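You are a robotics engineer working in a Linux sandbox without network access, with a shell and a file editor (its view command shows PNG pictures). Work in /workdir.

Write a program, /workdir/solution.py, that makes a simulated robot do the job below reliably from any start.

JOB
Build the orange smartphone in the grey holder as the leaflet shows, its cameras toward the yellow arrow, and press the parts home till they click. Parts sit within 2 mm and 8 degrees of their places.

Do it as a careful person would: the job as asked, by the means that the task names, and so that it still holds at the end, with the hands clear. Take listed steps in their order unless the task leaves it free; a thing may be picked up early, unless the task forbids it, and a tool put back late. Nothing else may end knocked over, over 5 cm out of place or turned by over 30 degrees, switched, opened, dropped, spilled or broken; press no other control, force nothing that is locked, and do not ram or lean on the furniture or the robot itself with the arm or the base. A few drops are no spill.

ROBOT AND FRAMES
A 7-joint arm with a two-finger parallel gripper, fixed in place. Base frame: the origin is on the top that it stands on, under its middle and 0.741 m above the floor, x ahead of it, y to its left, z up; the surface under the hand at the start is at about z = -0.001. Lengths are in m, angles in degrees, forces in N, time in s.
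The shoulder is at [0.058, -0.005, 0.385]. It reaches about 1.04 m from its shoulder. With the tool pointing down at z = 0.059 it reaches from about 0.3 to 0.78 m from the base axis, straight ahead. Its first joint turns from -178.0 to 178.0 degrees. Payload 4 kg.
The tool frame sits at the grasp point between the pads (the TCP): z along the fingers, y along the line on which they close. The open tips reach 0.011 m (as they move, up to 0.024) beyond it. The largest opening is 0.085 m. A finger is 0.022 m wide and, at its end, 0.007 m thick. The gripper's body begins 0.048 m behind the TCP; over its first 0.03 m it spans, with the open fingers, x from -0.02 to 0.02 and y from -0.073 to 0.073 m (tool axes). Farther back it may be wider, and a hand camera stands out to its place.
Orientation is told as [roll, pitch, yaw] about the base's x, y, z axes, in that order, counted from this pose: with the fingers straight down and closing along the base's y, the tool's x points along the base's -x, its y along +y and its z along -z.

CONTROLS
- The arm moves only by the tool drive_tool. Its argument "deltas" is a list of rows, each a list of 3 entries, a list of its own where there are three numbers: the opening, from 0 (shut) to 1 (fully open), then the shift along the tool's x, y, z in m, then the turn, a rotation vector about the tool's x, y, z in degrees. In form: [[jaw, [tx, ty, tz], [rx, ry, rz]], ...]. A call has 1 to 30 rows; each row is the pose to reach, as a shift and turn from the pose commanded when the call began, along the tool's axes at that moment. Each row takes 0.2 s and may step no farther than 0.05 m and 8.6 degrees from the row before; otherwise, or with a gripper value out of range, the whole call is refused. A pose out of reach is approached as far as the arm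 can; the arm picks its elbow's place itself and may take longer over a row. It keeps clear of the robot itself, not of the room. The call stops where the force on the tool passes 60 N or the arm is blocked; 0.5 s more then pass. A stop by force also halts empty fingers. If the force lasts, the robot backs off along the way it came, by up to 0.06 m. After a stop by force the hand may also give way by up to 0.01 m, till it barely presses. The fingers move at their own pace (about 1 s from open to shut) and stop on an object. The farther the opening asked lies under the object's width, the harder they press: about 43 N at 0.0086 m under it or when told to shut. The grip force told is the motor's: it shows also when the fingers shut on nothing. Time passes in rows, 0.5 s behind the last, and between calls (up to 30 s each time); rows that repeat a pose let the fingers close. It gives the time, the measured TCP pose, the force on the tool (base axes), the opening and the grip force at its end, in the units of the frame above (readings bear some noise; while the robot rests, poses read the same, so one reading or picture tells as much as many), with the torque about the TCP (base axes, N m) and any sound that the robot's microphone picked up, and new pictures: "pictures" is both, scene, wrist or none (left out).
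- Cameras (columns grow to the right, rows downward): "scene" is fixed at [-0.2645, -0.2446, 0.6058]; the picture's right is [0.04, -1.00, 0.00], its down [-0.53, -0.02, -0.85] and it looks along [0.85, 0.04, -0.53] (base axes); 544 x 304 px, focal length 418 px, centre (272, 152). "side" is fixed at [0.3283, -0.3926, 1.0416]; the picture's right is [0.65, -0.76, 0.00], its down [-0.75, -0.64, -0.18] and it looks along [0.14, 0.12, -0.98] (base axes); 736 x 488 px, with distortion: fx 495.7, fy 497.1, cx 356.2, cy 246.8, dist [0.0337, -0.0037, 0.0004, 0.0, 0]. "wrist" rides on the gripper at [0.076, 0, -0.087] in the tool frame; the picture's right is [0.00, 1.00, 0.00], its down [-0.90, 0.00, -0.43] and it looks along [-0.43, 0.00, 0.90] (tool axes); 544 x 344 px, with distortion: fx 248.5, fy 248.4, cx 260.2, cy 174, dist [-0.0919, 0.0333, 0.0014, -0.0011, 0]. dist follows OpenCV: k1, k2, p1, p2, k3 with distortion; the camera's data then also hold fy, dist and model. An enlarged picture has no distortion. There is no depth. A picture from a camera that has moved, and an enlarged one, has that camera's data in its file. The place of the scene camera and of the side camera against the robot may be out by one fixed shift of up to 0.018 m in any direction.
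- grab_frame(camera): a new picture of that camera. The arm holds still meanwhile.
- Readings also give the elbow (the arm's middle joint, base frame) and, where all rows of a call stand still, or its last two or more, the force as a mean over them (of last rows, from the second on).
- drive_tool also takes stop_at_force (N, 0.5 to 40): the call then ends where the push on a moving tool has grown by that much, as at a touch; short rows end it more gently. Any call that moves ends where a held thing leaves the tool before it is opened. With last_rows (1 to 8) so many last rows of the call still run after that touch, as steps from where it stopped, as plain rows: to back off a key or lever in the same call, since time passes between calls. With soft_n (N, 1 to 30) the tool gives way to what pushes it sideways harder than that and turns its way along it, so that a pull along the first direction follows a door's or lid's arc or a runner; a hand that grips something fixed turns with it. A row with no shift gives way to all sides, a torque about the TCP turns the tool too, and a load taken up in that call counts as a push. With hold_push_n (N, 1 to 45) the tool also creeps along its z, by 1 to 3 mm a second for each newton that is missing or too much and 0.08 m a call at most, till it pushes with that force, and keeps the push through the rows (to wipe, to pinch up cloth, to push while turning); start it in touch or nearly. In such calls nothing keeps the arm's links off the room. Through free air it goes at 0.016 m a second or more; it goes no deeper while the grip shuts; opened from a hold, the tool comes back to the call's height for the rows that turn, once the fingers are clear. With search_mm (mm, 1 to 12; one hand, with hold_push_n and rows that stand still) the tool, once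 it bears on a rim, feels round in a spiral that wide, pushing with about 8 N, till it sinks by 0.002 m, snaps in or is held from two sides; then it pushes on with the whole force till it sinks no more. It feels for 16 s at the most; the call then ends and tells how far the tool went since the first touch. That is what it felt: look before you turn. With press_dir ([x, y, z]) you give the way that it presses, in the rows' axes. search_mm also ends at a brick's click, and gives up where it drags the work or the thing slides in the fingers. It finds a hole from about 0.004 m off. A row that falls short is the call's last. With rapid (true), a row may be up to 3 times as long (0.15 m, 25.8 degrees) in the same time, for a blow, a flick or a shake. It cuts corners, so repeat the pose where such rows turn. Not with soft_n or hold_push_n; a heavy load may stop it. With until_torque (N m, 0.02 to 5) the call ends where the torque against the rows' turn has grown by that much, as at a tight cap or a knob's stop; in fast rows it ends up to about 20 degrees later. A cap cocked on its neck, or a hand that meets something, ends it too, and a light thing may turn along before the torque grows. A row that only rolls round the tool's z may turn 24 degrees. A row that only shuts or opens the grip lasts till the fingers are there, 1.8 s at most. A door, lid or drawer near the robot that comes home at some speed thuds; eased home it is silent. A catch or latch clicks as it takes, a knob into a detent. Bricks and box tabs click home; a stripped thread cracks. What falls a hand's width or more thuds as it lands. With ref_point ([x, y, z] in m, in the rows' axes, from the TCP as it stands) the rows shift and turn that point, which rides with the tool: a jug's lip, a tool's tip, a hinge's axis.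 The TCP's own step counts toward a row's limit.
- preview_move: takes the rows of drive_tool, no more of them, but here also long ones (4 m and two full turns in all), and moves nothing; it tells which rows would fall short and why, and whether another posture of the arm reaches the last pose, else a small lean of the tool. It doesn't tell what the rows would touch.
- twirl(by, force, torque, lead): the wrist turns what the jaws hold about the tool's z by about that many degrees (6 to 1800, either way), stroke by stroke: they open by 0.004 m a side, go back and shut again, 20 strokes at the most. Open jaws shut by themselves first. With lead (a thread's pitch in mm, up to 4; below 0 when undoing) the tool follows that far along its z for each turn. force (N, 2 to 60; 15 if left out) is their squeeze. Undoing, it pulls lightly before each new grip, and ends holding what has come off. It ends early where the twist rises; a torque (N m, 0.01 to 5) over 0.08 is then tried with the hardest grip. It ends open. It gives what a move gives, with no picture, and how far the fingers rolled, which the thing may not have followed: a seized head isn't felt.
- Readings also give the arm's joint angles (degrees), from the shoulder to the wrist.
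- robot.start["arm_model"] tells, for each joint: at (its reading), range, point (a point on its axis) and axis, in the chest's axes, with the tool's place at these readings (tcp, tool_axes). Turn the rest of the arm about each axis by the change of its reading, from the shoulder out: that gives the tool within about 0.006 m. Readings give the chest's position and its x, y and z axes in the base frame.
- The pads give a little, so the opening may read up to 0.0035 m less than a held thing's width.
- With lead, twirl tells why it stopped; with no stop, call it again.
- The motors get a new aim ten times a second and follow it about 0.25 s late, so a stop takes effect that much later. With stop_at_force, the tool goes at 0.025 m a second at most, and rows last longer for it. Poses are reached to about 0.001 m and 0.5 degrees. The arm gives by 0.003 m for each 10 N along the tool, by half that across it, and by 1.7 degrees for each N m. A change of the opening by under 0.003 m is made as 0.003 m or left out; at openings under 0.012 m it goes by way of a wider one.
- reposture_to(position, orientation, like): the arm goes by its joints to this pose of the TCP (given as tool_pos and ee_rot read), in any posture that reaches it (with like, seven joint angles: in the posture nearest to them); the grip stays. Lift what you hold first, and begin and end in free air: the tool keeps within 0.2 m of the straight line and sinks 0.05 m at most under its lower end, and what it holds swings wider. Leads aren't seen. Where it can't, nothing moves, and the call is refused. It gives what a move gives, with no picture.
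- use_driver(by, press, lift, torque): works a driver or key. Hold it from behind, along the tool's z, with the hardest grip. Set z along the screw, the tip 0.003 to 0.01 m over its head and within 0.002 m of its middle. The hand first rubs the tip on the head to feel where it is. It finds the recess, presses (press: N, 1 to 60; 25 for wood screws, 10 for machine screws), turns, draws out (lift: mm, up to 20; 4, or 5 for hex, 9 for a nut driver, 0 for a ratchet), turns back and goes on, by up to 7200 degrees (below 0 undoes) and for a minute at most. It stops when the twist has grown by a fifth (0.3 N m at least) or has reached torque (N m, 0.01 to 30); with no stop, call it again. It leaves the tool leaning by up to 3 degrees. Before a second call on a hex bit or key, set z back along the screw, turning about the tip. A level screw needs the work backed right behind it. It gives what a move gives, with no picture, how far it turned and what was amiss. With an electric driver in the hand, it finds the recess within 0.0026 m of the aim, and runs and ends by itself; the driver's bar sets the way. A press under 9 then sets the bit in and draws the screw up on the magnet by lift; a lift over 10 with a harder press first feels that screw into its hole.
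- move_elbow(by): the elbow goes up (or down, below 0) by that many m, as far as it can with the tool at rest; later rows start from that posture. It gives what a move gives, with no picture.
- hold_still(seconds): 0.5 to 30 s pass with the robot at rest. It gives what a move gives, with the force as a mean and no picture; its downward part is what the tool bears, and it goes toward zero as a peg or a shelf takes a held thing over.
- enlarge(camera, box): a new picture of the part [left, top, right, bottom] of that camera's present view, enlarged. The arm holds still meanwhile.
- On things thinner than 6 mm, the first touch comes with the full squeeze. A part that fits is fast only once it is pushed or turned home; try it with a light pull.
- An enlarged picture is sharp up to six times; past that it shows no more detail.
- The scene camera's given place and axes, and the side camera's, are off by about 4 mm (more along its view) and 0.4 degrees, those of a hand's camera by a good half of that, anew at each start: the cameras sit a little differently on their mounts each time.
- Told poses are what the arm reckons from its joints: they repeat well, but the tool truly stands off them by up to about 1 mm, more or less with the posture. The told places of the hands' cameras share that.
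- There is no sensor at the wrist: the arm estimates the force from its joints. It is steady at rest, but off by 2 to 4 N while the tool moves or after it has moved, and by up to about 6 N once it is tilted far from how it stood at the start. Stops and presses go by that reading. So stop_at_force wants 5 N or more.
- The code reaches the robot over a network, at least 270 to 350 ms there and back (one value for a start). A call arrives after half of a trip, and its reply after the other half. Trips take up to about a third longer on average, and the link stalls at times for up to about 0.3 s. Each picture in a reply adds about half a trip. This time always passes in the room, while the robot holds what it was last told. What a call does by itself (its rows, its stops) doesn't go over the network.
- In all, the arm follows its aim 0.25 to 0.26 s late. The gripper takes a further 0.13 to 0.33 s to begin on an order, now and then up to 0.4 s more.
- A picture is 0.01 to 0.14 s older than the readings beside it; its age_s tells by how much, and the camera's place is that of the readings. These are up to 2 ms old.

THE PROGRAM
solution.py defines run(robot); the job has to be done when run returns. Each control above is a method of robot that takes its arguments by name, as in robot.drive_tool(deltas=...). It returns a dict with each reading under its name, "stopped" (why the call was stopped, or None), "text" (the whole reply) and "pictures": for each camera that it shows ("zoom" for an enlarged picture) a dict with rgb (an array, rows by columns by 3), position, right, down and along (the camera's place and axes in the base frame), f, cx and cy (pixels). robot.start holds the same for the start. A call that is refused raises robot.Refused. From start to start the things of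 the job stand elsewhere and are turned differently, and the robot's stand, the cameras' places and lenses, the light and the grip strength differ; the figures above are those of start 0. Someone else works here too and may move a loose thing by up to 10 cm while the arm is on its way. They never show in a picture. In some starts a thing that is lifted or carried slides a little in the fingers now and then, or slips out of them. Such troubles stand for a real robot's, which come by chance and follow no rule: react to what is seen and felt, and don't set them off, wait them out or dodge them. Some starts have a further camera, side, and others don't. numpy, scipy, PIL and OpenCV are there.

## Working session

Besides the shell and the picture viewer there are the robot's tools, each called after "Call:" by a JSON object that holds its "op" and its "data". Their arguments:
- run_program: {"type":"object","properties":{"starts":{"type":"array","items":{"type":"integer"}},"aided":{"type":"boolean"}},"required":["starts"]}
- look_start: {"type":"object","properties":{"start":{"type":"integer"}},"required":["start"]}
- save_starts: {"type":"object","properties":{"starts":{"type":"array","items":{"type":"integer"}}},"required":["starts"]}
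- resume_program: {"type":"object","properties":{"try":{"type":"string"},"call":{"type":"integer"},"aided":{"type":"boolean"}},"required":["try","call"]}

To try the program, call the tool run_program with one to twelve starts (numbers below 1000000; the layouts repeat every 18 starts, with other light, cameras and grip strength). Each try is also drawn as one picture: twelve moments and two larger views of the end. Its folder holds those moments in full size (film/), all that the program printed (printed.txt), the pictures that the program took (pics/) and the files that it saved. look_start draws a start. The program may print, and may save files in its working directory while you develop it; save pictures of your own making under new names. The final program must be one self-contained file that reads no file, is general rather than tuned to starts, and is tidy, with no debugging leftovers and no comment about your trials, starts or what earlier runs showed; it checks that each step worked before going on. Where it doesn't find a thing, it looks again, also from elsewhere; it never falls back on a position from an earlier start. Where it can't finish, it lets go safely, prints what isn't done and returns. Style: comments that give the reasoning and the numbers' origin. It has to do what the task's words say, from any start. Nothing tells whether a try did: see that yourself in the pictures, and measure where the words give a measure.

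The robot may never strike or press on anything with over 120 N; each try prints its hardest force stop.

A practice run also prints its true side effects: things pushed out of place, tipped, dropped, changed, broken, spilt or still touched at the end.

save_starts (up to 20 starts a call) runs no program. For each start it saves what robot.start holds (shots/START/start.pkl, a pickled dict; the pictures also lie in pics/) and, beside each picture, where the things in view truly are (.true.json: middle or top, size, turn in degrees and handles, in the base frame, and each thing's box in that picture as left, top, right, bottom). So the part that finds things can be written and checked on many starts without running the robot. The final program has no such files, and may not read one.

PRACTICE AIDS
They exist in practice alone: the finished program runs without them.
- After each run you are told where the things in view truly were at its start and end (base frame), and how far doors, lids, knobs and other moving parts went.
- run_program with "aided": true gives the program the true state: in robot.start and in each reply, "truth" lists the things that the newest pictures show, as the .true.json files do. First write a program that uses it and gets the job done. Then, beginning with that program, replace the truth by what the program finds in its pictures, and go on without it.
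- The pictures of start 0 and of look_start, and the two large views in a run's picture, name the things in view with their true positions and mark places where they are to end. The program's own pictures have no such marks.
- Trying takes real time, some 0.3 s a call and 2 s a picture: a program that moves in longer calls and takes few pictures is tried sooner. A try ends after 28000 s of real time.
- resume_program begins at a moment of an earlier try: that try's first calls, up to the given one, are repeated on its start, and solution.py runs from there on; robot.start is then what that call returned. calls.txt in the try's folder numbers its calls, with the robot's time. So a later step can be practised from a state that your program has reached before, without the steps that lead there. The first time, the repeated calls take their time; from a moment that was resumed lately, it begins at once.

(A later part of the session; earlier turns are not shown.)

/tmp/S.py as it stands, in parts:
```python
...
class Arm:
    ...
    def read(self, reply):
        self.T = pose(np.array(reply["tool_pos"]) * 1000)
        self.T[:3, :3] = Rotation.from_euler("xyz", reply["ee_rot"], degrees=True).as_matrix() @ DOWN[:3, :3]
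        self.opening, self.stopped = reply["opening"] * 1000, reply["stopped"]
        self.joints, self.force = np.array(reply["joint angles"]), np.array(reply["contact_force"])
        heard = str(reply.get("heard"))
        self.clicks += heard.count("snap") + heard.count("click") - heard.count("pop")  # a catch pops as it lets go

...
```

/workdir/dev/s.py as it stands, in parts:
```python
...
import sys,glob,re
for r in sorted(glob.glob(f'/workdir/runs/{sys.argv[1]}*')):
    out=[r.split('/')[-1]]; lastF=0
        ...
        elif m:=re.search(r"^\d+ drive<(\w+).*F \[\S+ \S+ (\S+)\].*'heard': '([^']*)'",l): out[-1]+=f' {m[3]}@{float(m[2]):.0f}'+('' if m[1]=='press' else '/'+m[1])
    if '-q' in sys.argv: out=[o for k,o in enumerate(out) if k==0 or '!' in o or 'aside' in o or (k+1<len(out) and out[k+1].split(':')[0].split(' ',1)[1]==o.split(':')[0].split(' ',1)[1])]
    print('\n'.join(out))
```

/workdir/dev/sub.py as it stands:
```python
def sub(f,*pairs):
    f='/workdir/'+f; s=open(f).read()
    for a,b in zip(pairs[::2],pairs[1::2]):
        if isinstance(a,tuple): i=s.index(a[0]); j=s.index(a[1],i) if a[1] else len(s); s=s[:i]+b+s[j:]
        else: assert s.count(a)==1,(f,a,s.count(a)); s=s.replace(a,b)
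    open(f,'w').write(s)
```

Call:
{"op": "run_program", "data": {"starts": [0,1,2,3,4,5,6,9,11,12,14,16]}}

```text
start 0: the program ran to its end; ended at 1694 s after 778 calls; force stops 0; side effects: none; picture: runs/039_start0/film.png
truly, at the start (base frame, m): small phone frame middle [0.416, -0.206, 0.012], turned -24.0 degrees; phone earpiece middle [0.461, -0.029, 0.012], turned -24.0 degrees; headphone jack middle [0.379, 0.008, 0.012], turned -24.0 degrees; sim reader middle [0.37, -0.125, 0.012], turned -24.0 degrees; memory card reader middle [0.328, -0.107, 0.012], turned -24.0 degrees; phone loudspeaker middle [0.58, -0.348, 0.012], turned -55.0 degrees; rear camera middle [0.503, -0.047, 0.013], turned -24.0 degrees; front camera middle [0.419, -0.01, 0.012], turned -24.0 degrees; small main board middle [0.462, -0.095, 0.011], turned -24.0 degrees; large shield middle [0.398, -0.067, 0.011], turned -24.0 degrees; small shield middle [0.353, -0.046, 0.011], turned -24.0 degrees; charging port board middle [0.293, -0.206, 0.012], turned -24.0 degrees; small phone battery middle [0.522, -0.396, 0.012], turned -55.0 degrees; wide board bracket middle [0.625, -0.423, 0.003], turned -17.0 degrees; narrow antenna bracket middle [0.716, -0.28, 0.009], turned -55.0 degrees; orange phone cover middle [0.81, -0.44, 0.003], turned 105.0 degrees
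truly, at the end (base frame, m): small phone frame middle [0.591, -0.197, 0.025], turned -50.0 degrees; phone earpiece middle [0.639, -0.13, 0.011], turned 144.0 degrees; headphone jack middle [0.571, -0.005, 0.001], turned -164.0 degrees; sim reader middle [0.61, -0.209, 0.027], turned -50.0 degrees; memory card reader middle [0.59, -0.225, 0.028], turned -52.0 degrees; phone loudspeaker middle [0.563, -0.241, 0.028], turned -50.0 degrees; rear camera middle [0.619, -0.15, 0.028], turned -50.0 degrees; front camera middle [0.64, -0.172, 0.028], turned -50.0 degrees; small main board middle [0.616, -0.177, 0.027], turned -50.0 degrees; large shield middle [0.609, -0.169, 0.029], turned -50.0 degrees; small shield middle [0.623, -0.185, 0.029], turned -50.0 degrees; charging port board middle [0.546, -0.221, 0.028], turned -50.0 degrees; small phone battery middle [0.579, -0.199, 0.028], turned -50.0 degrees; wide board bracket middle [0.616, -0.177, 0.029], turned -50.0 degrees; narrow antenna bracket middle [0.554, -0.229, 0.029], turned -50.0 degrees; orange phone cover middle [0.81, -0.44, 0.003], turned 105.0 degrees
calls 778 real 1781 cpu 232

start 1: the program ran to its end; ended at 1614 s after 789 calls; force stops 0; side effects: none; picture: runs/039_start1/film.png
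truly, at the start (base frame, m): small phone frame middle [0.408, -0.133, 0.007], turned -44.0 degrees; phone earpiece middle [0.511, 0.018, 0.007], turned -44.0 degrees; headphone jack middle [0.446, 0.08, 0.007], turned -44.0 degrees; sim reader middle [0.392, -0.042, 0.007], turned -44.0 degrees; memory card reader middle [0.359, -0.01, 0.007], turned -44.0 degrees; vibration motor middle [0.354, -0.082, 0.007], turned -44.0 degrees; phone loudspeaker middle [0.5, -0.406, 0.007], turned -60.0 degrees; rear camera middle [0.544, -0.014, 0.007], turned -44.0 degrees; front camera middle [0.478, 0.049, 0.007], turned -44.0 degrees; small main board middle [0.489, -0.045, 0.006], turned -44.0 degrees; large shield middle [0.439, 0.003, 0.006], turned -44.0 degrees; small shield middle [0.403, 0.038, 0.006], turned -44.0 degrees; charging port board middle [0.292, -0.092, 0.007], turned -44.0 degrees; small phone battery middle [0.439, -0.45, 0.007], turned -60.0 degrees; wide board bracket middle [0.411, -0.304, -0.004], turned 153.0 degrees; narrow antenna bracket middle [0.641, -0.35, 0.004], turned -60.0 degrees
truly, at the end (base frame, m): small phone frame middle [0.525, -0.227, 0.02], turned -57.0 degrees; phone earpiece middle [0.568, -0.196, 0.022], turned -56.0 degrees; headphone jack middle [0.579, -0.218, 0.022], turned -58.0 degrees; sim reader middle [0.541, -0.241, 0.022], turned -57.0 degrees; memory card reader middle [0.523, -0.253, 0.022], turned -57.0 degrees; vibration motor middle [0.509, -0.262, 0.022], turned -41.0 degrees; phone loudspeaker middle [0.491, -0.267, 0.022], turned -57.0 degrees; rear camera middle [0.557, -0.184, 0.023], turned -57.0 degrees; front camera middle [0.576, -0.208, 0.022], turned -55.0 degrees; small main board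 middle [0.551, -0.21, 0.022], turned -56.0 degrees; large shield middle [0.545, -0.201, 0.024], turned -56.0 degrees; small shield middle [0.557, -0.219, 0.024], turned -57.0 degrees; charging port board middle [0.477, -0.246, 0.023], turned -57.0 degrees; small phone battery middle [0.512, -0.228, 0.023], turned -57.0 degrees; wide board bracket middle [0.551, -0.21, 0.024], turned 123.0 degrees; narrow antenna bracket middle [0.483, -0.255, 0.024], turned -57.0 degrees
calls 789 real 1645 cpu 121

start 2: the program ran to its end; ended at 1094 s after 570 calls; force stops 3, the hardest at 60 N; side effects: none; picture: runs/039_start2/film.png
truly, at the start (base frame, m): small phone frame middle [0.473, 0.1, 0.004], turned 3.0 degrees; phone earpiece middle [0.434, 0.278, 0.004], turned 3.0 degrees; headphone jack middle [0.344, 0.273, 0.005], turned 3.0 degrees; sim reader middle [0.397, 0.151, 0.004], turned 3.0 degrees; memory card reader middle [0.351, 0.148, 0.004], turned 3.0 degrees; vibration motor middle [0.399, 0.096, 0.004], turned 3.0 degrees; phone loudspeaker middle [0.706, 0.151, 0.005], turned -16.0 degrees; rear camera middle [0.48, 0.28, 0.005], turned 3.0 degrees; front camera middle [0.388, 0.275, 0.005], turned 3.0 degrees; small main board middle [0.465, 0.219, 0.004], turned 3.0 degrees; large shield middle [0.395, 0.216, 0.004], turned 3.0 degrees; small shield middle [0.345, 0.213, 0.004], turned 3.0 degrees; charging port board middle [0.364, 0.044, 0.005], turned 3.0 degrees; small phone battery middle [0.692, 0.077, 0.005], turned -16.0 degrees; wide board bracket middle [0.686, 0.257, 0.001], turned 145.0 degrees; narrow antenna bracket middle [0.768, 0.289, 0.002], turned -16.0 degrees
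truly, at the end (base frame, m): small phone frame middle [0.606, 0.19, 0.017], turned -11.0 degrees; phone earpiece middle [0.614, 0.242, 0.02], turned -11.0 degrees; headphone jack middle [0.637, 0.235, 0.02], turned -11.0 degrees; sim reader middle [0.416, 0.024, 0.004], turned -3.0 degrees; memory card reader middle [0.371, 0.026, 0.004], turned -2.0 degrees; vibration motor middle [0.411, -0.03, 0.004], turned -54.0 degrees; phone loudspeaker middle [0.706, 0.151, 0.005], turned -16.0 degrees; rear camera middle [0.598, 0.243, 0.021], turned -7.0 degrees; front camera middle [0.628, 0.24, 0.02], turned -10.0 degrees; small main board middle [0.491, 0.088, 0.004], turned -2.0 degrees; large shield middle [0.422, 0.089, 0.004], turned -2.0 degrees; small shield middle [0.373, 0.09, 0.004], turned -3.0 degrees; charging port board middle [0.374, -0.079, 0.005], turned -2.0 degrees; small phone battery middle [0.692, 0.077, 0.005], turned -16.0 degrees; wide board bracket middle [0.686, 0.257, 0.001], turned 145.0 degrees; narrow antenna bracket middle [0.768, 0.289, 0.002], turned -16.0 degrees
calls 570 real 1346 cpu 91

start 3: the program ran to its end; ended at 1462 s after 659 calls; force stops 1, the hardest at 60 N; side effects: none; picture: runs/039_start3/film.png
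truly, at the start (base frame, m): small phone frame middle [0.315, 0.206, 0.004], turned -117.0 degrees; phone earpiece middle [0.489, 0.153, 0.004], turned -117.0 degrees; headphone jack middle [0.529, 0.233, 0.005], turned -117.0 degrees; sim reader middle [0.397, 0.248, 0.004], turned -117.0 degrees; memory card reader middle [0.418, 0.289, 0.004], turned -117.0 degrees; phone loudspeaker middle [0.309, -0.073, 0.005], turned -123.0 degrees; rear camera middle [0.469, 0.111, 0.005], turned -117.0 degrees; front camera middle [0.51, 0.194, 0.005], turned -117.0 degrees; small main board middle [0.423, 0.154, 0.004], turned -117.0 degrees; large shield middle [0.454, 0.217, 0.004], turned -117.0 degrees; small shield middle [0.477, 0.262, 0.004], turned -117.0 degrees; charging port board middle [0.32, 0.329, 0.005], turned -117.0 degrees; small phone battery middle [0.242, -0.038, 0.005], turned -123.0 degrees; wide board bracket middle [0.491, -0.055, -0.006], turned -138.0 degrees; narrow antenna bracket middle [0.422, -0.174, 0.002], turned -123.0 degrees; orange phone cover middle [0.222, -0.208, -0.005], turned 74.0 degrees
truly, at the end (base frame, m): small phone frame middle [0.39, 0.014, 0.017], turned -123.0 degrees; phone earpiece middle [0.436, -0.014, 0.02], turned -123.0 degrees; headphone jack middle [0.344, -0.324, -0.006], turned -3.0 degrees; sim reader middle [0.376, -0.005, 0.021], turned -135.0 degrees; memory card reader middle [0.361, 0.009, 0.021], turned -127.0 degrees; phone loudspeaker middle [0.337, 0.031, 0.021], turned -124.0 degrees; small main board middle [0.417, -0.003, 0.019], turned -123.0 degrees; large shield middle [0.422, 0.005, 0.021], turned -123.0 degrees; small shield middle [0.411, -0.013, 0.021], turned -123.0 degrees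; charging port board middle [0.354, 0.05, 0.02], turned -123.0 degrees; small phone battery middle [0.242, -0.038, 0.005], turned -123.0 degrees; wide board bracket middle [0.492, -0.055, -0.006], turned -138.0 degrees; narrow antenna bracket middle [0.422, -0.174, 0.002], turned -123.0 degrees; orange phone cover middle [0.222, -0.208, -0.005], turned 74.0 degrees; camera glass middle [0.356, -0.101, 0.004], turned -123.0 degrees; fingerprint sensor middle [0.329, -0.143, 0.004], turned -123.0 degrees
calls 659 real 1647 cpu 235

start 4: the program ran to its end; ended at 1735 s after 897 calls; force stops 1, the hardest at 87 N; side effects: none; picture: runs/039_start4/film.png
truly, at the start (base frame, m): small phone frame middle [0.199, -0.34, 0.006], turned -63.0 degrees; phone earpiece middle [0.346, -0.231, 0.006], turned -63.0 degrees; headphone jack middle [0.305, -0.151, 0.006], turned -63.0 degrees; sim reader middle [0.215, -0.249, 0.006], turned -63.0 degrees; memory card reader middle [0.194, -0.208, 0.006], turned -63.0 degrees; vibration motor middle [0.166, -0.274, 0.006], turned -63.0 degrees; phone loudspeaker middle [0.303, -0.548, 0.006], turned -85.0 degrees; rear camera middle [0.367, -0.272, 0.007], turned -63.0 degrees; front camera middle [0.325, -0.19, 0.006], turned -63.0 degrees; small main board middle [0.305, -0.283, 0.006], turned -63.0 degrees; large shield middle [0.273, -0.221, 0.006], turned -63.0 degrees; small shield middle [0.251, -0.176, 0.006], turned -63.0 degrees; charging port board middle [0.104, -0.263, 0.006], turned -63.0 degrees; small phone battery middle [0.229, -0.561, 0.007], turned -85.0 degrees; wide board bracket middle [0.248, -0.462, 0.001], turned 64.0 degrees; narrow antenna bracket middle [0.454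, -0.556, 0.003], turned -85.0 degrees
truly, at the end (base frame, m): small phone frame middle [0.342, -0.428, 0.019], turned -83.0 degrees; phone earpiece middle [0.394, -0.419, 0.021], turned -83.0 degrees; headphone jack middle [0.44, -0.406, -0.005], turned 39.0 degrees; sim reader middle [0.35, -0.451, 0.022], turned -94.0 degrees; memory card reader middle [0.329, -0.453, 0.022], turned -83.0 degrees; vibration motor middle [0.315, -0.453, 0.022], turned -119.0 degrees; phone loudspeaker middle [0.294, -0.449, 0.022], turned -83.0 degrees; rear camera middle [0.39, -0.404, 0.022], turned -83.0 degrees; front camera middle [0.396, -0.433, 0.022], turned -83.0 degrees; small main board middle [0.373, -0.424, 0.021], turned -82.0 degrees; large shield middle [0.372, -0.414, 0.023], turned -82.0 degrees; small shield middle [0.369, -0.421, 0.026], turned -83.0 degrees; charging port board middle [0.291, -0.424, 0.022], turned -83.0 degrees; small phone battery middle [0.229, -0.561, 0.007], turned -85.0 degrees; wide board bracket middle [0.248, -0.462, 0.001], turned 64.0 degrees; narrow antenna bracket middle [0.454, -0.556, 0.003], turned -85.0 degrees
calls 897 real 1940 cpu 109

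start 5: the program ran to its end; ended at 2107 s after 1008 calls; force stops 0; side effects: none; picture: runs/039_start5/film.png
truly, at the start (base frame, m): small phone frame middle [0.406, 0.135, 0.009], turned -123.0 degrees; phone earpiece middle [0.573, 0.062, 0.009], turned -123.0 degrees; headphone jack middle [0.622, 0.137, 0.01], turned -123.0 degrees; sim reader middle [0.493, 0.167, 0.009], turned -123.0 degrees; memory card reader middle [0.518, 0.206, 0.009], turned -123.0 degrees; vibration motor middle [0.447, 0.197, 0.009], turned -123.0 degrees; phone loudspeaker middle [0.268, -0.075, 0.01], turned -137.0 degrees; rear camera middle [0.548, 0.023, 0.01], turned -123.0 degrees; front camera middle [0.598, 0.1, 0.01], turned -123.0 degrees; small main board middle [0.508, 0.071, 0.009], turned -123.0 degrees; large shield middle [0.546, 0.13, 0.009], turned -123.0 degrees; small shield middle [0.573, 0.172, 0.009], turned -123.0 degrees; charging port board middle [0.425, 0.256, 0.01], turned -123.0 degrees; small phone battery middle [0.211, -0.025, 0.01], turned -137.0 degrees; wide board bracket middle [0.229, 0.088, -0.001], turned -169.0 degrees; narrow antenna bracket middle [0.354, -0.2, 0.007], turned -137.0 degrees
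truly, at the end (base frame, m): small phone frame middle [0.367, -0.024, 0.022], turned -133.0 degrees; phone earpiece middle [0.407, -0.058, 0.025], turned -133.0 degrees; headphone jack middle [0.388, -0.074, 0.025], turned -135.0 degrees; sim reader middle [0.357, -0.043, 0.025], turned -133.0 degrees; memory card reader middle [0.341, -0.028, 0.025], turned -133.0 degrees; vibration motor middle [0.329, -0.018, 0.025], turned -122.0 degrees; phone loudspeaker middle [0.32, -0.001, 0.025], turned -132.0 degrees; rear camera middle [0.416, -0.045, 0.026], turned -133.0 degrees; front camera middle [0.397, -0.068, 0.025], turned -133.0 degrees; small main board middle [0.39, -0.045, 0.024], turned -132.0 degrees; large shield middle [0.397, -0.037, 0.026], turned -133.0 degrees; small shield middle [0.382, -0.053, 0.026], turned -132.0 degrees; charging port board middle [0.337, 0.018, 0.025], turned -132.0 degrees; small phone battery middle [0.364, -0.012, 0.025], turned -133.0 degrees; wide board bracket middle [0.39, -0.045, 0.027], turned -133.0 degrees; narrow antenna bracket middle [0.331, 0.01, 0.027], turned -132.0 degrees
calls 1008 real 2164 cpu 155

start 6: the program ran to its end; ended at 3944 s after 1495 calls; force stops 0; side effects: none; picture: runs/039_start6/film.png
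truly, at the start (base frame, m): small phone frame middle [0.39, 0.209, 0.007], turned -122.0 degrees; phone earpiece middle [0.558, 0.138, 0.007], turned -122.0 degrees; headphone jack middle [0.606, 0.214, 0.007], turned -122.0 degrees; sim reader middle [0.476, 0.242, 0.007], turned -122.0 degrees; memory card reader middle [0.501, 0.281, 0.007], turned -122.0 degrees; vibration motor middle [0.43, 0.271, 0.007], turned -122.0 degrees; phone loudspeaker middle [0.302, -0.062, 0.007], turned -124.0 degrees; rear camera middle [0.533, 0.099, 0.008], turned -122.0 degrees; front camera middle [0.583, 0.177, 0.007], turned -122.0 degrees; small main board middle [0.492, 0.146, 0.006], turned -122.0 degrees; large shield middle [0.53, 0.205, 0.007], turned -122.0 degrees; small shield middle [0.557, 0.248, 0.007], turned -122.0 degrees; charging port board middle [0.408, 0.33, 0.007], turned -122.0 degrees; small phone battery middle [0.236, -0.026, 0.007], turned -124.0 degrees; wide board bracket middle [0.403, -0.065, 0.002], turned 4.0 degrees; narrow antenna bracket middle [0.414, -0.164, 0.004], turned -124.0 degrees
truly, at the end (base frame, m): small phone frame middle [0.382, 0.036, 0.02], turned -124.0 degrees; phone earpiece middle [0.446, -0.008, 0.018], turned -10.0 degrees; headphone jack middle [0.411, -0.011, 0.023], turned -125.0 degrees; sim reader middle [0.375, 0.015, 0.022], turned -124.0 degrees; memory card reader middle [0.357, 0.028, 0.022], turned -124.0 degrees; vibration motor middle [0.344, 0.036, 0.022], turned -87.0 degrees; phone loudspeaker middle [0.332, 0.051, 0.023], turned -125.0 degrees; rear camera middle [0.434, 0.022, 0.023], turned -124.0 degrees; front camera middle [0.419, -0.004, 0.023], turned -124.0 degrees; small main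 board middle [0.408, 0.018, 0.022], turned -124.0 degrees; large shield middle [0.414, 0.027, 0.024], turned -124.0 degrees; small shield middle [0.402, 0.009, 0.024], turned -124.0 degrees; charging port board middle [0.347, 0.073, 0.023], turned -124.0 degrees; small phone battery middle [0.377, 0.047, 0.023], turned -124.0 degrees; wide board bracket middle [0.408, 0.018, 0.024], turned 56.0 degrees; narrow antenna bracket middle [0.341, 0.064, 0.024], turned -123.0 degrees
calls 1496 real 4506 cpu 1592

start 9: the program ran to its end; ended at 1611 s after 812 calls; force stops 0; side effects: none; picture: runs/039_start9/film.png
truly, at the start (base frame, m): small phone frame middle [0.449, 0.058, 0.011], turned -137.0 degrees; phone earpiece middle [0.595, -0.052, 0.011], turned -137.0 degrees; headphone jack middle [0.66, 0.01, 0.012], turned -137.0 degrees; sim reader middle [0.541, 0.069, 0.011], turned -137.0 degrees; memory card reader middle [0.574, 0.1, 0.011], turned -137.0 degrees; vibration motor middle [0.503, 0.109, 0.011], turned -137.0 degrees; phone loudspeaker middle [0.254, -0.109, 0.012], turned -128.0 degrees; rear camera middle [0.561, -0.084, 0.012], turned -137.0 degrees; front camera middle [0.628, -0.021, 0.012], turned -137.0 degrees; small main board middle [0.533, -0.028, 0.011], turned -137.0 degrees; large shield middle [0.584, 0.02, 0.011], turned -137.0 degrees; small shield middle [0.62, 0.055, 0.011], turned -137.0 degrees; charging port board middle [0.496, 0.171, 0.012], turned -137.0 degrees; small phone battery middle [0.19, -0.069, 0.012], turned -128.0 degrees; wide board bracket middle [0.462, -0.058, 0.008], turned 90.0 degrees; narrow antenna bracket middle [0.359, -0.218, 0.009], turned -128.0 degrees
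truly, at the end (base frame, m): small phone frame middle [0.385, -0.068, 0.024], turned -136.0 degrees; phone earpiece middle [0.423, -0.105, 0.027], turned -136.0 degrees; headphone jack middle [0.404, -0.119, 0.027], turned -137.0 degrees; sim reader middle [0.374, -0.087, 0.027], turned -137.0 degrees; memory card reader middle [0.359, -0.071, 0.027], turned -136.0 degrees; vibration motor middle [0.348, -0.059, 0.027], turned -140.0 degrees; phone loudspeaker middle [0.34, -0.042, 0.027], turned -137.0 degrees; rear camera middle [0.433, -0.092, 0.028], turned -139.0 degrees; front camera middle [0.413, -0.114, 0.027], turned -135.0 degrees; small main board middle [0.407, -0.091, 0.026], turned -136.0 degrees; large shield middle [0.414, -0.083, 0.028], turned -136.0 degrees; small shield middle [0.399, -0.098, 0.028], turned -135.0 degrees; charging port board middle [0.358, -0.024, 0.027], turned -136.0 degrees; small phone battery middle [0.383, -0.056, 0.027], turned -137.0 degrees; wide board bracket middle [0.407, -0.091, 0.029], turned 44.0 degrees; narrow antenna bracket middle [0.351, -0.032, 0.029], turned -137.0 degrees
calls 812 real 1654 cpu 109

start 11: the program ran to its end; ended at 1519 s after 780 calls; force stops 0; side effects: none; picture: runs/039_start11/film.png
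truly, at the start (base frame, m): small phone frame middle [0.187, -0.353, 0.008], turned -69.0 degrees; phone earpiece middle [0.345, -0.261, 0.007], turned -69.0 degrees; sim reader middle [0.212, -0.264, 0.007], turned -69.0 degrees; memory card reader middle [0.196, -0.221, 0.007], turned -69.0 degrees; phone loudspeaker middle [0.217, -0.581, 0.008], turned -89.0 degrees; rear camera middle [0.361, -0.304, 0.008], turned -69.0 degrees; small main board middle [0.298, -0.308, 0.007], turned -69.0 degrees; large shield middle [0.274, -0.243, 0.007], turned -69.0 degrees; small shield middle [0.256, -0.196, 0.007], turned -69.0 degrees; charging port board middle [0.1, -0.266, 0.008], turned -69.0 degrees; small phone battery middle [0.142, -0.59, 0.008], turned -89.0 degrees; wide board bracket middle [0.34, -0.354, -0.001], turned 31.0 degrees; narrow antenna bracket middle [0.367, -0.599, 0.005], turned -89.0 degrees; orange phone cover middle [0.454, -0.796, -0.001], turned -10.0 degrees; camera glass middle [0.272, -0.577, 0.007], turned -89.0 degrees; teal parts mat middle [0.242, -0.603, 0.0], turned -89.0 degrees
truly, at the end (base frame, m): small phone frame middle [0.298, -0.474, 0.021], turned -90.0 degrees; phone earpiece middle [0.351, -0.472, 0.023], turned -90.0 degrees; sim reader middle [0.304, -0.495, 0.023], turned -90.0 degrees; memory card reader middle [0.282, -0.495, 0.023], turned -90.0 degrees; phone loudspeaker middle [0.248, -0.489, 0.023], turned -90.0 degrees; rear camera middle [0.349, -0.456, 0.024], turned -90.0 degrees; small main board middle [0.33, -0.474, 0.022], turned -90.0 degrees; large shield middle [0.33, -0.464, 0.025], turned -91.0 degrees; small shield middle [0.33, -0.485, 0.025], turned -90.0 degrees; charging port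 board middle [0.248, -0.464, 0.023], turned -91.0 degrees; small phone battery middle [0.288, -0.468, 0.023], turned -90.0 degrees; wide board bracket middle [0.33, -0.474, 0.025], turned 90.0 degrees; narrow antenna bracket middle [0.249, -0.474, 0.025], turned -90.0 degrees; orange phone cover middle [0.298, -0.474, 0.025], turned -90.0 degrees; camera glass middle [0.349, -0.456, 0.03], turned -90.0 degrees; fingerprint sensor middle [0.324, -0.474, 0.03], turned -87.0 degrees
calls 780 real 1593 cpu 130

start 12: the program ran to its end; ended at 2946 s after 1209 calls; force stops 0; side effects: none; picture: runs/039_start12/film.png
truly, at the start (base frame, m): small phone frame middle [0.293, 0.1, 0.003], turned -136.0 degrees; phone earpiece middle [0.44, -0.008, 0.003], turned -136.0 degrees; headphone jack middle [0.505, 0.055, 0.003], turned -136.0 degrees; sim reader middle [0.384, 0.112, 0.003], turned -136.0 degrees; memory card reader middle [0.417, 0.145, 0.003], turned -136.0 degrees; phone loudspeaker middle [0.213, -0.181, 0.003], turned -136.0 degrees; rear camera middle [0.408, -0.04, 0.004], turned -136.0 degrees; front camera middle [0.473, 0.024, 0.003], turned -136.0 degrees; small main board middle [0.378, 0.016, 0.002], turned -136.0 degrees; large shield middle [0.428, 0.065, 0.003], turned -136.0 degrees; small shield middle [0.464, 0.1, 0.003], turned -136.0 degrees; charging port board middle [0.338, 0.214, 0.003], turned -136.0 degrees; small phone battery middle [0.156, -0.132, 0.003], turned -136.0 degrees; wide board bracket middle [0.156, -0.385, -0.002], turned 175.0 degrees; narrow antenna bracket middle [0.302, -0.303, 0.0], turned -136.0 degrees; orange phone cover middle [0.133, -0.375, -0.006], turned -152.0 degrees
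truly, at the end (base frame, m): small phone frame middle [0.331, -0.125, 0.016], turned -137.0 degrees; phone earpiece middle [0.369, -0.163, 0.018], turned 42.0 degrees; headphone jack middle [0.368, -0.192, 0.002], turned 128.0 degrees; sim reader middle [0.315, -0.139, 0.019], turned -136.0 degrees; memory card reader middle [0.322, -0.162, 0.002], turned 46.0 degrees; vibration motor middle [0.294, -0.137, 0.002], turned 65.0 degrees; phone loudspeaker middle [0.286, -0.097, 0.019], turned -136.0 degrees; rear camera middle [0.379, -0.15, 0.019], turned -137.0 degrees; front camera middle [0.359, -0.172, 0.019], turned -137.0 degrees; small main board middle [0.353, -0.148, 0.018], turned -137.0 degrees; large shield middle [0.361, -0.141, 0.02], turned -137.0 degrees; small shield middle [0.345, -0.155, 0.02], turned -137.0 degrees; charging port board middle [0.305, -0.081, 0.019], turned -137.0 degrees; small phone battery middle [0.329, -0.113, 0.019], turned -138.0 degrees; wide board bracket middle [0.353, -0.148, 0.02], turned -137.0 degrees; narrow antenna bracket middle [0.294, -0.086, 0.021], turned -130.0 degrees
calls 1209 real 3348 cpu 931

start 14: the program ran to its end; ended at 1894 s after 931 calls; force stops 0; side effects: none; picture: runs/039_start14/film.png
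truly, at the start (base frame, m): small phone frame middle [0.363, 0.162, 0.009], turned -136.0 degrees; phone earpiece middle [0.509, 0.053, 0.009], turned -136.0 degrees; headphone jack middle [0.574, 0.116, 0.009], turned -136.0 degrees; sim reader middle [0.454, 0.174, 0.009], turned -136.0 degrees; memory card reader middle [0.487, 0.206, 0.009], turned -136.0 degrees; vibration motor middle [0.416, 0.213, 0.009], turned -136.0 degrees; phone loudspeaker middle [0.252, -0.123, 0.009], turned -136.0 degrees; rear camera middle [0.476, 0.021, 0.01], turned -136.0 degrees; front camera middle [0.543, 0.085, 0.009], turned -136.0 degrees; small main board middle [0.448, 0.077, 0.009], turned -136.0 degrees; large shield middle [0.498, 0.125, 0.009], turned -136.0 degrees; small shield middle [0.534, 0.16, 0.009], turned -136.0 degrees; charging port board middle [0.409, 0.276, 0.009], turned -136.0 degrees; small phone battery middle [0.195, -0.074, 0.01], turned -136.0 degrees; wide board bracket middle [0.162, 0.08, -0.001], turned -120.0 degrees; narrow antenna bracket middle [0.34, -0.247, 0.006], turned -136.0 degrees
truly, at the end (base frame, m): small phone frame middle [0.359, -0.035, 0.022], turned -134.0 degrees; phone earpiece middle [0.399, -0.07, 0.024], turned -134.0 degrees; headphone jack middle [0.381, -0.085, 0.025], turned -133.0 degrees; sim reader middle [0.349, -0.054, 0.024], turned -134.0 degrees; memory card reader middle [0.333, -0.039, 0.024], turned -134.0 degrees; vibration motor middle [0.322, -0.028, 0.024], turned -138.0 degrees; phone loudspeaker middle [0.313, -0.011, 0.025], turned -134.0 degrees; rear camera middle [0.409, -0.057, 0.025], turned -135.0 degrees; front camera middle [0.39, -0.08, 0.025], turned -132.0 degrees; small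 main board middle [0.382, -0.057, 0.024], turned -133.0 degrees; large shield middle [0.389, -0.049, 0.026], turned -134.0 degrees; small shield middle [0.375, -0.065, 0.026], turned -133.0 degrees; charging port board middle [0.33, 0.007, 0.025], turned -133.0 degrees; small phone battery middle [0.356, -0.023, 0.025], turned -133.0 degrees; wide board bracket middle [0.382, -0.057, 0.026], turned -134.0 degrees; narrow antenna bracket middle [0.324, -0.001, 0.026], turned -134.0 degrees
calls 931 real 1956 cpu 197

start 16: the program ran to its end; ended at 1783 s after 872 calls; force stops 0; side effects: none; picture: runs/039_start16/film.png
truly, at the start (base frame, m): small phone frame middle [0.444, 0.192, 0.006], turned 10.0 degrees; phone earpiece middle [0.384, 0.365, 0.006], turned 10.0 degrees; headphone jack middle [0.296, 0.349, 0.006], turned 10.0 degrees; sim reader middle [0.362, 0.234, 0.006], turned 10.0 degrees; memory card reader middle [0.317, 0.226, 0.006], turned 10.0 degrees; vibration motor middle [0.371, 0.18, 0.006], turned 10.0 degrees; phone loudspeaker middle [0.696, 0.191, 0.006], turned -1.0 degrees; rear camera middle [0.43, 0.372, 0.007], turned 10.0 degrees; front camera middle [0.339, 0.357, 0.006], turned 10.0 degrees; small main board middle [0.422, 0.31, 0.006], turned 10.0 degrees; large shield middle [0.353, 0.298, 0.006], turned 10.0 degrees; small shield middle [0.304, 0.29, 0.006], turned 10.0 degrees; charging port board middle [0.342, 0.124, 0.006], turned 10.0 degrees; small phone battery middle [0.702, 0.116, 0.007], turned -1.0 degrees; wide board bracket middle [0.918, 0.349, -0.004], turned 29.0 degrees; narrow antenna bracket middle [0.721, 0.341, 0.003], turned -1.0 degrees
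truly, at the end (base frame, m): small phone frame middle [0.59, 0.264, 0.019], turned -2.0 degrees; phone earpiece middle [0.59, 0.317, 0.021], turned -2.0 degrees; headphone jack middle [0.614, 0.313, 0.022], turned -2.0 degrees; sim reader middle [0.611, 0.269, 0.021], turned -2.0 degrees; memory card reader middle [0.61, 0.247, 0.021], turned -3.0 degrees; vibration motor middle [0.61, 0.232, 0.021], turned -1.0 degrees; phone loudspeaker middle [0.603, 0.213, 0.022], turned -2.0 degrees; rear camera middle [0.574, 0.316, 0.022], turned -1.0 degrees; front camera middle [0.604, 0.317, 0.022], turned 0.0 degrees; small main board middle [0.591, 0.296, 0.021], turned -2.0 degrees; large shield middle [0.581, 0.296, 0.023], turned -2.0 degrees; small shield middle [0.602, 0.295, 0.023], turned -4.0 degrees; charging port board middle [0.578, 0.215, 0.022], turned -2.0 degrees; small phone battery middle [0.583, 0.254, 0.022], turned -2.0 degrees; wide board bracket middle [0.591, 0.296, 0.023], turned -3.0 degrees; narrow antenna bracket middle [0.588, 0.215, 0.023], turned -2.0 degrees
calls 872 real 1817 cpu 138
```

```bash
cd /workdir; for s in 0 1 2 3 4 5; do python3 dev/s.py 039_start$s/ | cut -c1-330; done
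```

```text
Traceback (most recent call last):
  File "/workdir/dev/s.py", line 6, in <module>
    for l in open(r+'/log.txt'):
             ~~~~^^^^^^^^^^^^^^
NotADirectoryError: [Errno 20] Not a directory: '/workdir/runs/039_start0/calls.txt/log.txt'
Traceback (most recent call last):
  File "/workdir/dev/s.py", line 6, in <module>
    for l in open(r+'/log.txt'):
             ~~~~^^^^^^^^^^^^^^
NotADirectoryError: [Errno 20] Not a directory: '/workdir/runs/039_start1/calls.txt/log.txt'
Traceback (most recent call last):
  File "/workdir/dev/s.py", line 6, in <module>
    for l in open(r+'/log.txt'):
             ~~~~^^^^^^^^^^^^^^
NotADirectoryError: [Errno 20] Not a directory: '/workdir/runs/039_start2/calls.txt/log.txt'
Traceback (most recent call last):
  File "/workdir/dev/s.py", line 6, in <module>
    for l in open(r+'/log.txt'):
             ~~~~^^^^^^^^^^^^^^
NotADirectoryError: [Errno 20] Not a directory: '/workdir/runs/039_start3/calls.txt/log.txt'
Traceback (most recent call last):
  File "/workdir/dev/s.py", line 6, in <module>
    for l in open(r+'/log.txt'):
             ~~~~^^^^^^^^^^^^^^
NotADirectoryError: [Errno 20] Not a directory: '/workdir/runs/039_start4/calls.txt/log.txt'
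Traceback (most recent call last):
  File "/workdir/dev/s.py", line 6, in <module>
    for l in open(r+'/log.txt'):
             ~~~~^^^^^^^^^^^^^^
NotADirectoryError: [Errno 20] Not a directory: '/workdir/runs/039_start5/calls.txt/log.txt'
```

```bash
cd /workdir && sed -i "s|glob.glob(f'/workdir/runs/{sys.argv\[1\]}\*')|glob.glob(f'/workdir/runs/{sys.argv[1]}'+('' if 'start' in sys.argv[1] else '*'))|" dev/s.py && python3 - <<'E'
exec(open('/workdir/dev/sub.py').read())
sub('dev/s.py',"if k==0 or '!' in o or 'aside' in o","if k==0 or '!' in o or 'NUDGE' in o or 'pop' in o or 'aside' in o")
E
for s in 0 1 2 3 4 5; do python3 dev/s.py 039_start$s | cut -c1-330; done
```

```text
039_start0 SURVEY@5[] z1.9 z2.4 SURVEY@118[]
118 frame: (y90) [.6 .3 0] z-1.6
146 headphone: (y90) [.2 .1 0] z-1.5
177 earpiece: (y90) [.1 .0 0] z-1.6
206 front cam: (y0 s-6) [-.2 .1 0] z-0.2 snap@8
239 rear came: (y0) [-.2 .2 0] z0.1 snap@30
272 vibration: (y0) [-.1 .2 0] z-1.4
301 memory ca: (y-90) [.3 -.1 -1] z-1.6
335 sim reade: (y-90) [.1 .4 0] z-1.4
375 loudspeak: (y-90) [-.1 -.2 -1] z-1.2
406 charging : (y180) [-.2 -.2 -0] z-0.2 snap@34
447 main boar: (y90) [.2 -.2 0] z-0.1 snap@30 ~0.7
490 large shi: (y90) [-.3 -.4 -1] z0.1 snap@14
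525 small shi: (y0 s-6) [-.1 -.1 -0] z-0.0 snap@10
557 battery: (y0) [-.0 -.1 -0] z0.1 snap@20
590 wide brac: (y-90) tilt4@592 (y-90 s-3 L-4 aside'tip-4') !arm stopped in row 10: held thing left tool; comma
601 wide brac: S@605 (y-90) !arm stopped in row 8: held thing left tool; comman
616 wide brac: (y-90) [-.2 -.3 -0] z-0.3 snap@17
655 narrow br: (y-90) tilt3@657 (y-90 aside'tip2')
669 narrow br: (y-90) [.1 -.1 -0] z0.1 snap@27 !headphone jack has left its seat !earpiece has left its seat !memory card reader has left its seat
709 headphone: S@714 (y90 s6 d4) back@717 (y90 aside'tip0' d4)
727 headphone: (y90 L65 aside'tip-57') back@732 (y90 L65 aside'tip-57')
746 headphone: (y-90 s-6) !headphone jack is not where it was
750 headphone: S@754 (y-90 s-6) back@756 (y-90 L65 aside'tip-57') back@761 (y-90 L65 aside'tip-57')
774 headphone: (y-90 s-6) !headphone jack is not where it was
778 headphone: !ies') !calls 778 real 1781 cpu 232
039_start1 SURVEY@5[] z1.0 z-4.6 SURVEY@96[]
96 frame: (y90) [-.4 .2 0] z-1.4
148 headphone: (y90 s-3) [-.0 -.0 -0] z-1.6
178 earpiece: (y90) [-.0 -.3 0] z-1.5
205 front cam: (y180 s6) [.2 -.1 1] z-0.4 snap@14
239 rear came: (y180 s6 d3) [-.1 .0 -0] z-0.2 snap@18
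275 vibration: (y180) [.2 -.2 -0] z-1.5
310 memory ca: (y-90) [.1 .2 2] z-1.6
339 sim reade: (y-90) [.3 .2 -0] z-1.5
373 loudspeak: (y-90) [.2 -.1 0] z-1.7
409 charging : (y180 s-6) ~0.7 [-.1 -.3 -1] z-0.4 snap@30
441 main boar: (y-90) [.5 -.3 -2] z-0.1 NUDGE [-.2 .1 0] z-0.3 snap@23
490 large shi: (y-90) [-.2 -.1 0] z0.1 snap@12
523 small shi: (y0 s-6) [-.2 -.2 -1] z-0.0 snap@14
555 battery: (y-90) [-.1 .1 -0] z-0.0 snap@10 pop@-1/rise z-0.0 NUDGE [-.2 .1 0] z-0.1 snap@10 pop@-1/rise z-0.1 NUDGE [-.1 -.1 -0] z-0.1 snap@10
612 wide brac: (y-90 s-17) [.0 -.1 -0] z0.1 snap@22
645 narrow br: (y-90) [.3 -.1 -1] z-0.2 snap@19
676 orange co: SWING S@688 (y-90 s22 L35 aside'tip35')
703 orange co: (y-90 d1) [.4 .4 0] z-0.1 snap@22
733 fingerpri: (y-90) ~0.9 [-.4 -.2 0] z-0.2 snap@8
760 camera gl: (y-90) [.0 .1 -0] z0.2 snap@9 !The phone is built. !calls 789 real 1645 cpu 121
039_start2 SURVEY@5[] z1.2 z0.3 SURVEY@112[]
112 frame: (y-90) !arm stopped in row 7: held thing left tool; comman
134 frame: S@138 [6.0 -.5 0] z1.5 NUDGE [-.3 .2 0] z-1.3
154 headphone: (y-90) [.0 .1 0] z-1.7
192 earpiece: (y-90) ~0.9 ~1.4 [.0 -.1 1] z-1.6
237 front cam: (y0 s-6) [.4 -.0 0] z-0.2 snap@13
271 rear came: (y0) [.1 -.1 5] z-0.4 snap@35
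321 vibration: (y0) !hand met something !hand met something
352 vibration: (y-90) !hand met something !hand met something !arm stopped in row 4: force on tool passed its limit a !arm stopped in row 4: force on tool passed its limit a !hand met something !hand met something !hand met something !hand met something !hand met something !hand met something !hand met something !hand met someth
039_start3 SURVEY@10[] z1.0 z2.8 SURVEY@142[]
142 frame: (y-90) [.4 .2 0] z-1.6
190 headphone: (y-90) [.4 .3 -1] z-1.4
215 earpiece: (y-90) [-.1 .2 -0] z-1.3
240 front cam: (y0 s-6) ~1.1 [-.1 -.1 1] z0.2 snap@13
271 rear came: (y0) ~0.9 [-.2 -.1 0] z-0.0 snap@11
303 vibration: (y90) [.4 -.4 0] z-1.4
333 memory ca: (y90) [-.0 .2 0] z-1.4
363 sim reade: (y90) [-.1 -.4 -0] z-1.5
392 loudspeak: (y90) [.0 -.1 0] z-1.3
418 charging : (y0) [-.2 .1 -0] z-0.1 snap@13
454 main boar: (y90) ~0.9 [.2 .4 1] z-0.0 snap@20
489 large shi: (y90) [.2 .1 -1] z0.3 snap@12
520 small shi: (y0 s-6) ~1.5 !arm stopped in row 8: force on tool passed its limit a
559 small shi: (y0 s-3) ~1.9 [.0 -.1 1] z0.1 snap@12 !headphone jack has left its seat !vibration motor has left its seat !memory card reader has left its seat !sim reader has left its seat !loudspeaker has left its seat
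591 headphone: S@595 (y0 s-4) back@597 (y0 s-4 aside'tip0')
607 headphone: (y0 L65 aside'tip-57') back@612 (y0 L65 aside'tip-57')
624 headphone: (y-90 s-3) back@627 (y-90 aside'tip0') back@629 (y-90 aside'tip0')
639 headphone: (y-90 s3 L65 aside'tip-57') back@644 (y-90 L65 aside'tip-57')
656 headphone: (y180 s-9 d1) !headphone jack is not where it was
659 headphone: !ies') !calls 659 real 1647 cpu 235
039_start4 SURVEY@5[] z-0.2 z-5.2 SURVEY@130[]
130 frame: (y90) [.3 -.8 -0] z-1.6
169 headphone: (y90) [.2 -.1 -0] z-1.6
202 earpiece: (y90) ~0.7 [.1 -.2 -0] z-1.7
233 front cam: (y0 s-6) ~0.8 [-.4 -.3 -1] z-0.3 snap@12
265 rear came: (y0) [-.2 -.1 -0] snap@-0/touch z-0.8
294 vibration: (y0) ~1.1 [-.4 -.2 -0] z-1.7
330 memory ca: (y-90 s6 L-8) ~0.9 [-.1 .2 -0] z-1.5
372 sim reade: (y-90) [-.1 .2 -0] z-1.9
403 loudspeak: (y-90) [-.1 -.2 -0] z-1.7
434 charging : (y180 s-3) [-.4 .1 -1] z-0.1 snap@27 ~0.7
467 main boar: (y90) ~0.8 [.2 .4 0] z-0.0 snap@20 ~0.8
519 large shi: (y90) [.2 -.2 0] z-0.0 snap@12
557 small shi: (y0 s-6) ~0.9 ~1.0 ~1.0 ~1.3 ~1.2 ~0.9 ~1.3 ~1.0 ~0.9 [.7 .3 0] z1.4 z1.9 NUDGE [-7.3 -3.3 0] z1.8 NUDGE [.5 -.1 -0] z1.6 z1.6 NUDGE ~1.1 [-5.5 -3.2 -1] z1.7 NUDGE ~1.1 [.0 -.2 0] z1.6 !small shield does not go home as it lies
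702 small shi: (y0 s-6) ~2.1 ~1.6 ~1.0 tilt10@738 !small shield does not lie flat at its seat
739 small shi: tilt10@741 (y180 aside'tip10') tilt14@746 (y180 s3 aside'tip14')
759 small shi: (y180 s6) ~1.7 ~1.1 [.8 -.2 -0] z1.7 NUDGE [.6 -.3 -0] z1.4 !arm stopped in row 5: force on tool passed its limit a
831 small shi: (y180 s-3 L4) !small shield is not where it was
834 small shi: S@838 (y180) ~0.8 ~1.1 ~1.7 [.3 -2.5 -2] z1.6 NUDGE [.2 -.6 -0] z1.6 z1.7 NUDGE [-1.1 -4.1 -1] !small shield does not go home as it lies
897 small shi: !ies') !calls 897 real 1940 cpu 109
039_start5 SURVEY@16[] z0.3 z-1.6 SURVEY@149[]
149 frame: (y90) [-.2 .2 0] z-1.8
203 headphone: (y90 d1) ~0.8 [-.1 .1 1] z-1.4
236 earpiece: (y90) [.0 -.2 -0] z-1.4
276 front cam: (y0 s-6) ~1.1 [-.3 .2 0] z-0.2 snap@14
325 rear came: (y0) [-.3 .0 -0] z-0.1 snap@6
350 vibration: (y0) [-.1 .3 0] z-1.4
383 memory ca: (y90) [.3 .1 1] z-1.4
427 sim reade: (y90) [.1 -.2 0] z-1.5
456 loudspeak: (y90 s-6 L8) [.2 -.1 -1] z-1.7
488 charging : (y0) [.0 -.2 0] z-0.1 snap@21
519 main boar: (y90) [.2 .3 1] z-0.0 snap@31
562 large shi: (y90) [.0 .2 -1] z-0.0 snap@15
596 small shi: (y0 s-6) ~1.1 ~1.1 ~1.4 ~1.2 ~1.1 ~1.5 ~1.7 ~1.2 ~0.9 [-.4 -.2 0] z0.1 snap@14 ~1.2 !vibration motor has left its seat
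662 vibration: S@666 [.0 2.2 -0] z0.6 NUDGE [.3 .4 0] z-0.7 z0.2 NUDGE [-.2 3.5 0] !vibration motor does not go home as it lies
690 vibration: (y90 s3) tilt15@692 z0.1 DRAG S@704 (y0 L55 aside'tip55') tilt29@706 (y180 s-3 L30 aside'tip1') tilt29@715 !fingers missed vibration motor
726 vibration: (y180 s-6 L16 aside'tip-13') tilt27@728 (y180 L12 aside'tip-15') tilt26@733 (y180 s-3 L20 aside'tip-6') tilt26@738
753 vibration: (y90 s3) ~0.9 [.5 -.2 -0] z-1.7
786 battery: (y-90 s-8 L-20 aside'tip-20')
799 battery: (y-90) [-.4 -.1 0] z-0.0 snap@22 ~0.8
828 wide brac: (y0 L-12) [.1 -.0 -0] z-0.2 snap@26
873 narrow br: (y90 s-3 d1) ~0.8 [.0 .1 0] z-0.2 snap@21
925 orange co: (y90) [-.2 .6 0] z0.1 snap@20
955 fingerpri: (y0) ~0.9 [.3 .0 -0] z-0.2 snap@13
981 camera gl: (y0) [.3 -.1 -0] z0.2 snap@13 !The phone is built. !calls 1008 real 2164 cpu 155
```

```bash
cd /workdir && for s in 6 9 11 12 14 16; do python3 dev/s.py 039_start$s | grep -E '~|!|NUDGE|aside|pop|start' | cut -c1-300; done
```

```text
039_start6 SURVEY@10[] z0.5 z-6.5 SURVEY@105[]
554 small shi: (y0 s-6) ~0.9 ~1.1 ~1.5 [-.1 -.4 -0] z-0.1 snap@13
616 wide brac: (y-90) tilt19@618 (y-90 aside'tip19')
660 narrow br: (y-90 d5) tilt3@662 (y-90 aside'tip2' d5)
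675 narrow br: (y-90) tilt2@677 (y-90) ~1.0 ~0.7 [-.0 -.1 1] z-0.0 snap@28 !headphone jack has left its seat !earpiece has left its seat
739 headphone: S@743 (y180 s8) ~0.8 [.5 .4 -0] z-1.6
772 earpiece: S@916 (y-90 s-3) !earpiece is not where it was
919 earpiece: S@1056 tilt43@1058 (y180 s-6 L25 aside'tip-0') tilt52@1064 z0.2 DRAG S@1232 (y-90 s-3) tilt58@1237 (y0 s-6 aside'tip55') tilt26@1242 (y90 aside'tip-25') tilt41@1247 z-0.5 DRAG S@1425 (y-90 s10 L-12) !earpiece is not where it was
1431 earpiece: !                                                        ^^^^^^^^^^ !calls 1496 real 4506 cpu 1592
039_start9 SURVEY@10[] z-1.1 z0.5 SURVEY@77[]
401 charging : (y180) ~0.9 [.0 .1 -0] z-0.2 snap@23
489 large shi: (y90) ~0.8 [.1 -.5 0] snap@0/touch z-1.2
535 small shi: (y180 s6) !arm stopped in row 7: held thing left tool; comman
550 small shi: S@557 [.2 7.3 0] z-0.5 NUDGE [-.2 5.8 -0] z-0.4 NUDGE [.1 4.9 1] z-0.6 NUDGE [.1 4.3 1] z-0.6 snap@8/nudge NUDGE
593 battery: (y-90 L-20 aside'tip-20')
639 wide brac: (y-90 s-6) tilt7@641 (y-90 s-6 aside'tip0')
754 fingerpri: (y0) ~1.0 ~0.8 [-.3 -.1 0] z-0.4 snap@12
781 camera gl: (y0) [.1 -.4 0] z-0.0 snap@12 !The phone is built. !calls 812 real 1654 cpu 109
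039_start11 SURVEY@5[] z-0.7 z-3.1 SURVEY@124[]
222 front cam: (y180 s6) ~0.8 [.2 -.1 -0] z-0.1 snap@21
261 rear came: (y180) ~0.8 [.1 -.2 0] z-0.1 snap@19 ~0.9
537 small shi: (y0 s-6) ~0.9 [.0 .0 0] snap@1/touch z-0.4
598 wide brac: (y-90) tilt5@600 (y-90 s-3 aside'tip1')
643 narrow br: (y90) ~1.1 [.1 .3 -0] z-0.0 snap@18
670 orange co: (y90 s22 L45 aside'tip45' d1)
721 fingerpri: (y90) ~0.7 ~1.0 ~0.8 [.2 -.4 0] z-0.0 snap@10
752 camera gl: (y90) [-.4 .1 -0] z0.2 snap@11 !The phone is built. !calls 780 real 1593 cpu 130
039_start12 SURVEY@6[] z0.2 z-5.5 SURVEY@127[]
482 large shi: (y90) [.0 -.1 0] z-0.2 snap@7 ~1.0
511 small shi: (y0 s-6) ~1.3 ~1.4 ~1.4 ~1.3 ~1.0 ~1.4 ~1.5 ~1.7 [.0 .1 -0] snap@2/touch z-0.7
561 battery: (y-90 s-8 L-16 aside'tip-16')
609 wide brac: (y-90) tilt6@611 (y-90 aside'tip-3')
656 narrow br: (y-90 d5) ~1.0 ~0.7 ~0.8 ~0.8 [-.2 .1 -1] z-1.2 ~1.1 !headphone jack has left its seat !earpiece has left its seat !vibration motor has left its seat !memory card reader has left its seat !sim reader has left its seat
740 headphone: S@744 ~1.0 [.0 7.0 2] z3.8 NUDGE ~0.8 [.5 -.1 -0] z-1.6 !narrow bracket has left its seat
762 earpiece: S@896 (y90 s3) z1.4 DRAG S@911 (y90 s3 d1) !fingers missed earpiece
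922 earpiece: z2.2 DRAG S@936 (y90 s3 d1) back@942 (y90 s-3 aside'tip0')
952 earpiece: (y180 s6 L65 aside'tip-57') back@955 (y0 s3 L65 aside'tip-57')
969 earpiece: (y-90 s-3) ~0.7 ~1.0 [.3 .6 1] z-1.7 !loudspeaker has left its seat
1000 vibration: S@1004 [.7 -.1 0] z-0.7 z-0.7 NUDGE [.1 -.1 0] z-1.8
1029 memory ca: S@1036 !memory card reader is not where it was
1039 memory ca: S@1063 (y180 s-11) !hand met something
1069 memory ca: !memory card reader is not where it was
1072 memory ca: S@1200 (y180 s-11) !hand met something
1206 memory ca: !memory card reader is not where it was
1209 memory ca: !ies') !calls 1209 real 3348 cpu 931
039_start14 SURVEY@10[] z-1.5 z-0.6 SURVEY@145['orange cover']
244 front cam: (y0 s-6) ~0.7 [-.2 -.1 2] z-0.2 snap@13
313 vibration: (y90) ~0.9 [.2 -.2 0] z-1.7
418 loudspeak: (y-90 s6 L-8) ~0.8 ~0.8 [.4 .1 -0] z-1.6
449 charging : (y0) ~0.7 [-.0 .2 0] z-0.3 snap@13
580 small shi: (y180 s6) [-.0 -.3 0] z-0.1 snap@6 ~0.7
617 battery: (y-90 L-20 aside'tip-20')
662 wide brac: (y90 s6 L35 aside'tip35')
683 wide brac: (y90) ~0.9 [.1 .1 -0] z-0.3 snap@23
731 narrow br: (y-90 d6) tilt52@733 (y-90 s-6 aside'tip52' d6)
861 fingerpri: (y0) ~0.7 [-.0 -.1 0] z-0.2 snap@13
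896 camera gl: (y180) ~0.9 [-.1 .0 0] z0.1 snap@12 !The phone is built. !calls 931 real 1956 cpu 197
039_start16 SURVEY@5[] z2.0 z-2.8 SURVEY@125[]
150 headphone: (y-90) ~0.7 [-.0 .2 1] z-1.6 ~0.9
180 earpiece: (y-90) ~1.1 [-.1 .5 1] z-1.6 ~0.9
210 front cam: (y0 s-6) ~1.7 [-.2 .1 1] z-0.1 snap@28 ~0.8
255 rear came: (y0) ~0.7 [-.0 .1 0] z-0.3 snap@30
336 memory ca: (y90) ~1.1 [.3 -.1 -1] z-1.4
441 charging : (y180) ~1.0 [-.1 .3 -0] z-0.2 snap@28
490 main boar: (y90) ~0.7 [.2 -.1 0] z-0.0 snap@26
560 small shi: (y180 s6) [.3 .1 -1] z0.1 snap@16 ~1.1
597 battery: (y180) [.3 .1 -1] z-0.0 snap@16 pop@0/rise z-0.1 NUDGE [-.2 -.3 0] z-0.2 snap@17
643 wide brac: (y180 L45 aside'tip45' d1) tilt2@645 (y180 s16 L40 aside'tip40')
657 wide brac: (y90) ~0.7 [-.1 -.1 -0] z-0.2 snap@30
699 narrow br: (y90 s3 L-12) ~0.8 [-.1 -.1 0] z-0.0 snap@20
740 orange co: SWING S@751 SWING S@762 (y90 L35 aside'tip35')
776 orange co: (y90 s22) [-.1 .8 0] z0.2 NUDGE [-.1 -.3 0] z-0.0 snap@24
845 camera gl: (y0) [-.1 -.1 -0] snap@2/touch z-0.8 !The phone is built. !calls 872 real 1817 cpu 138
```

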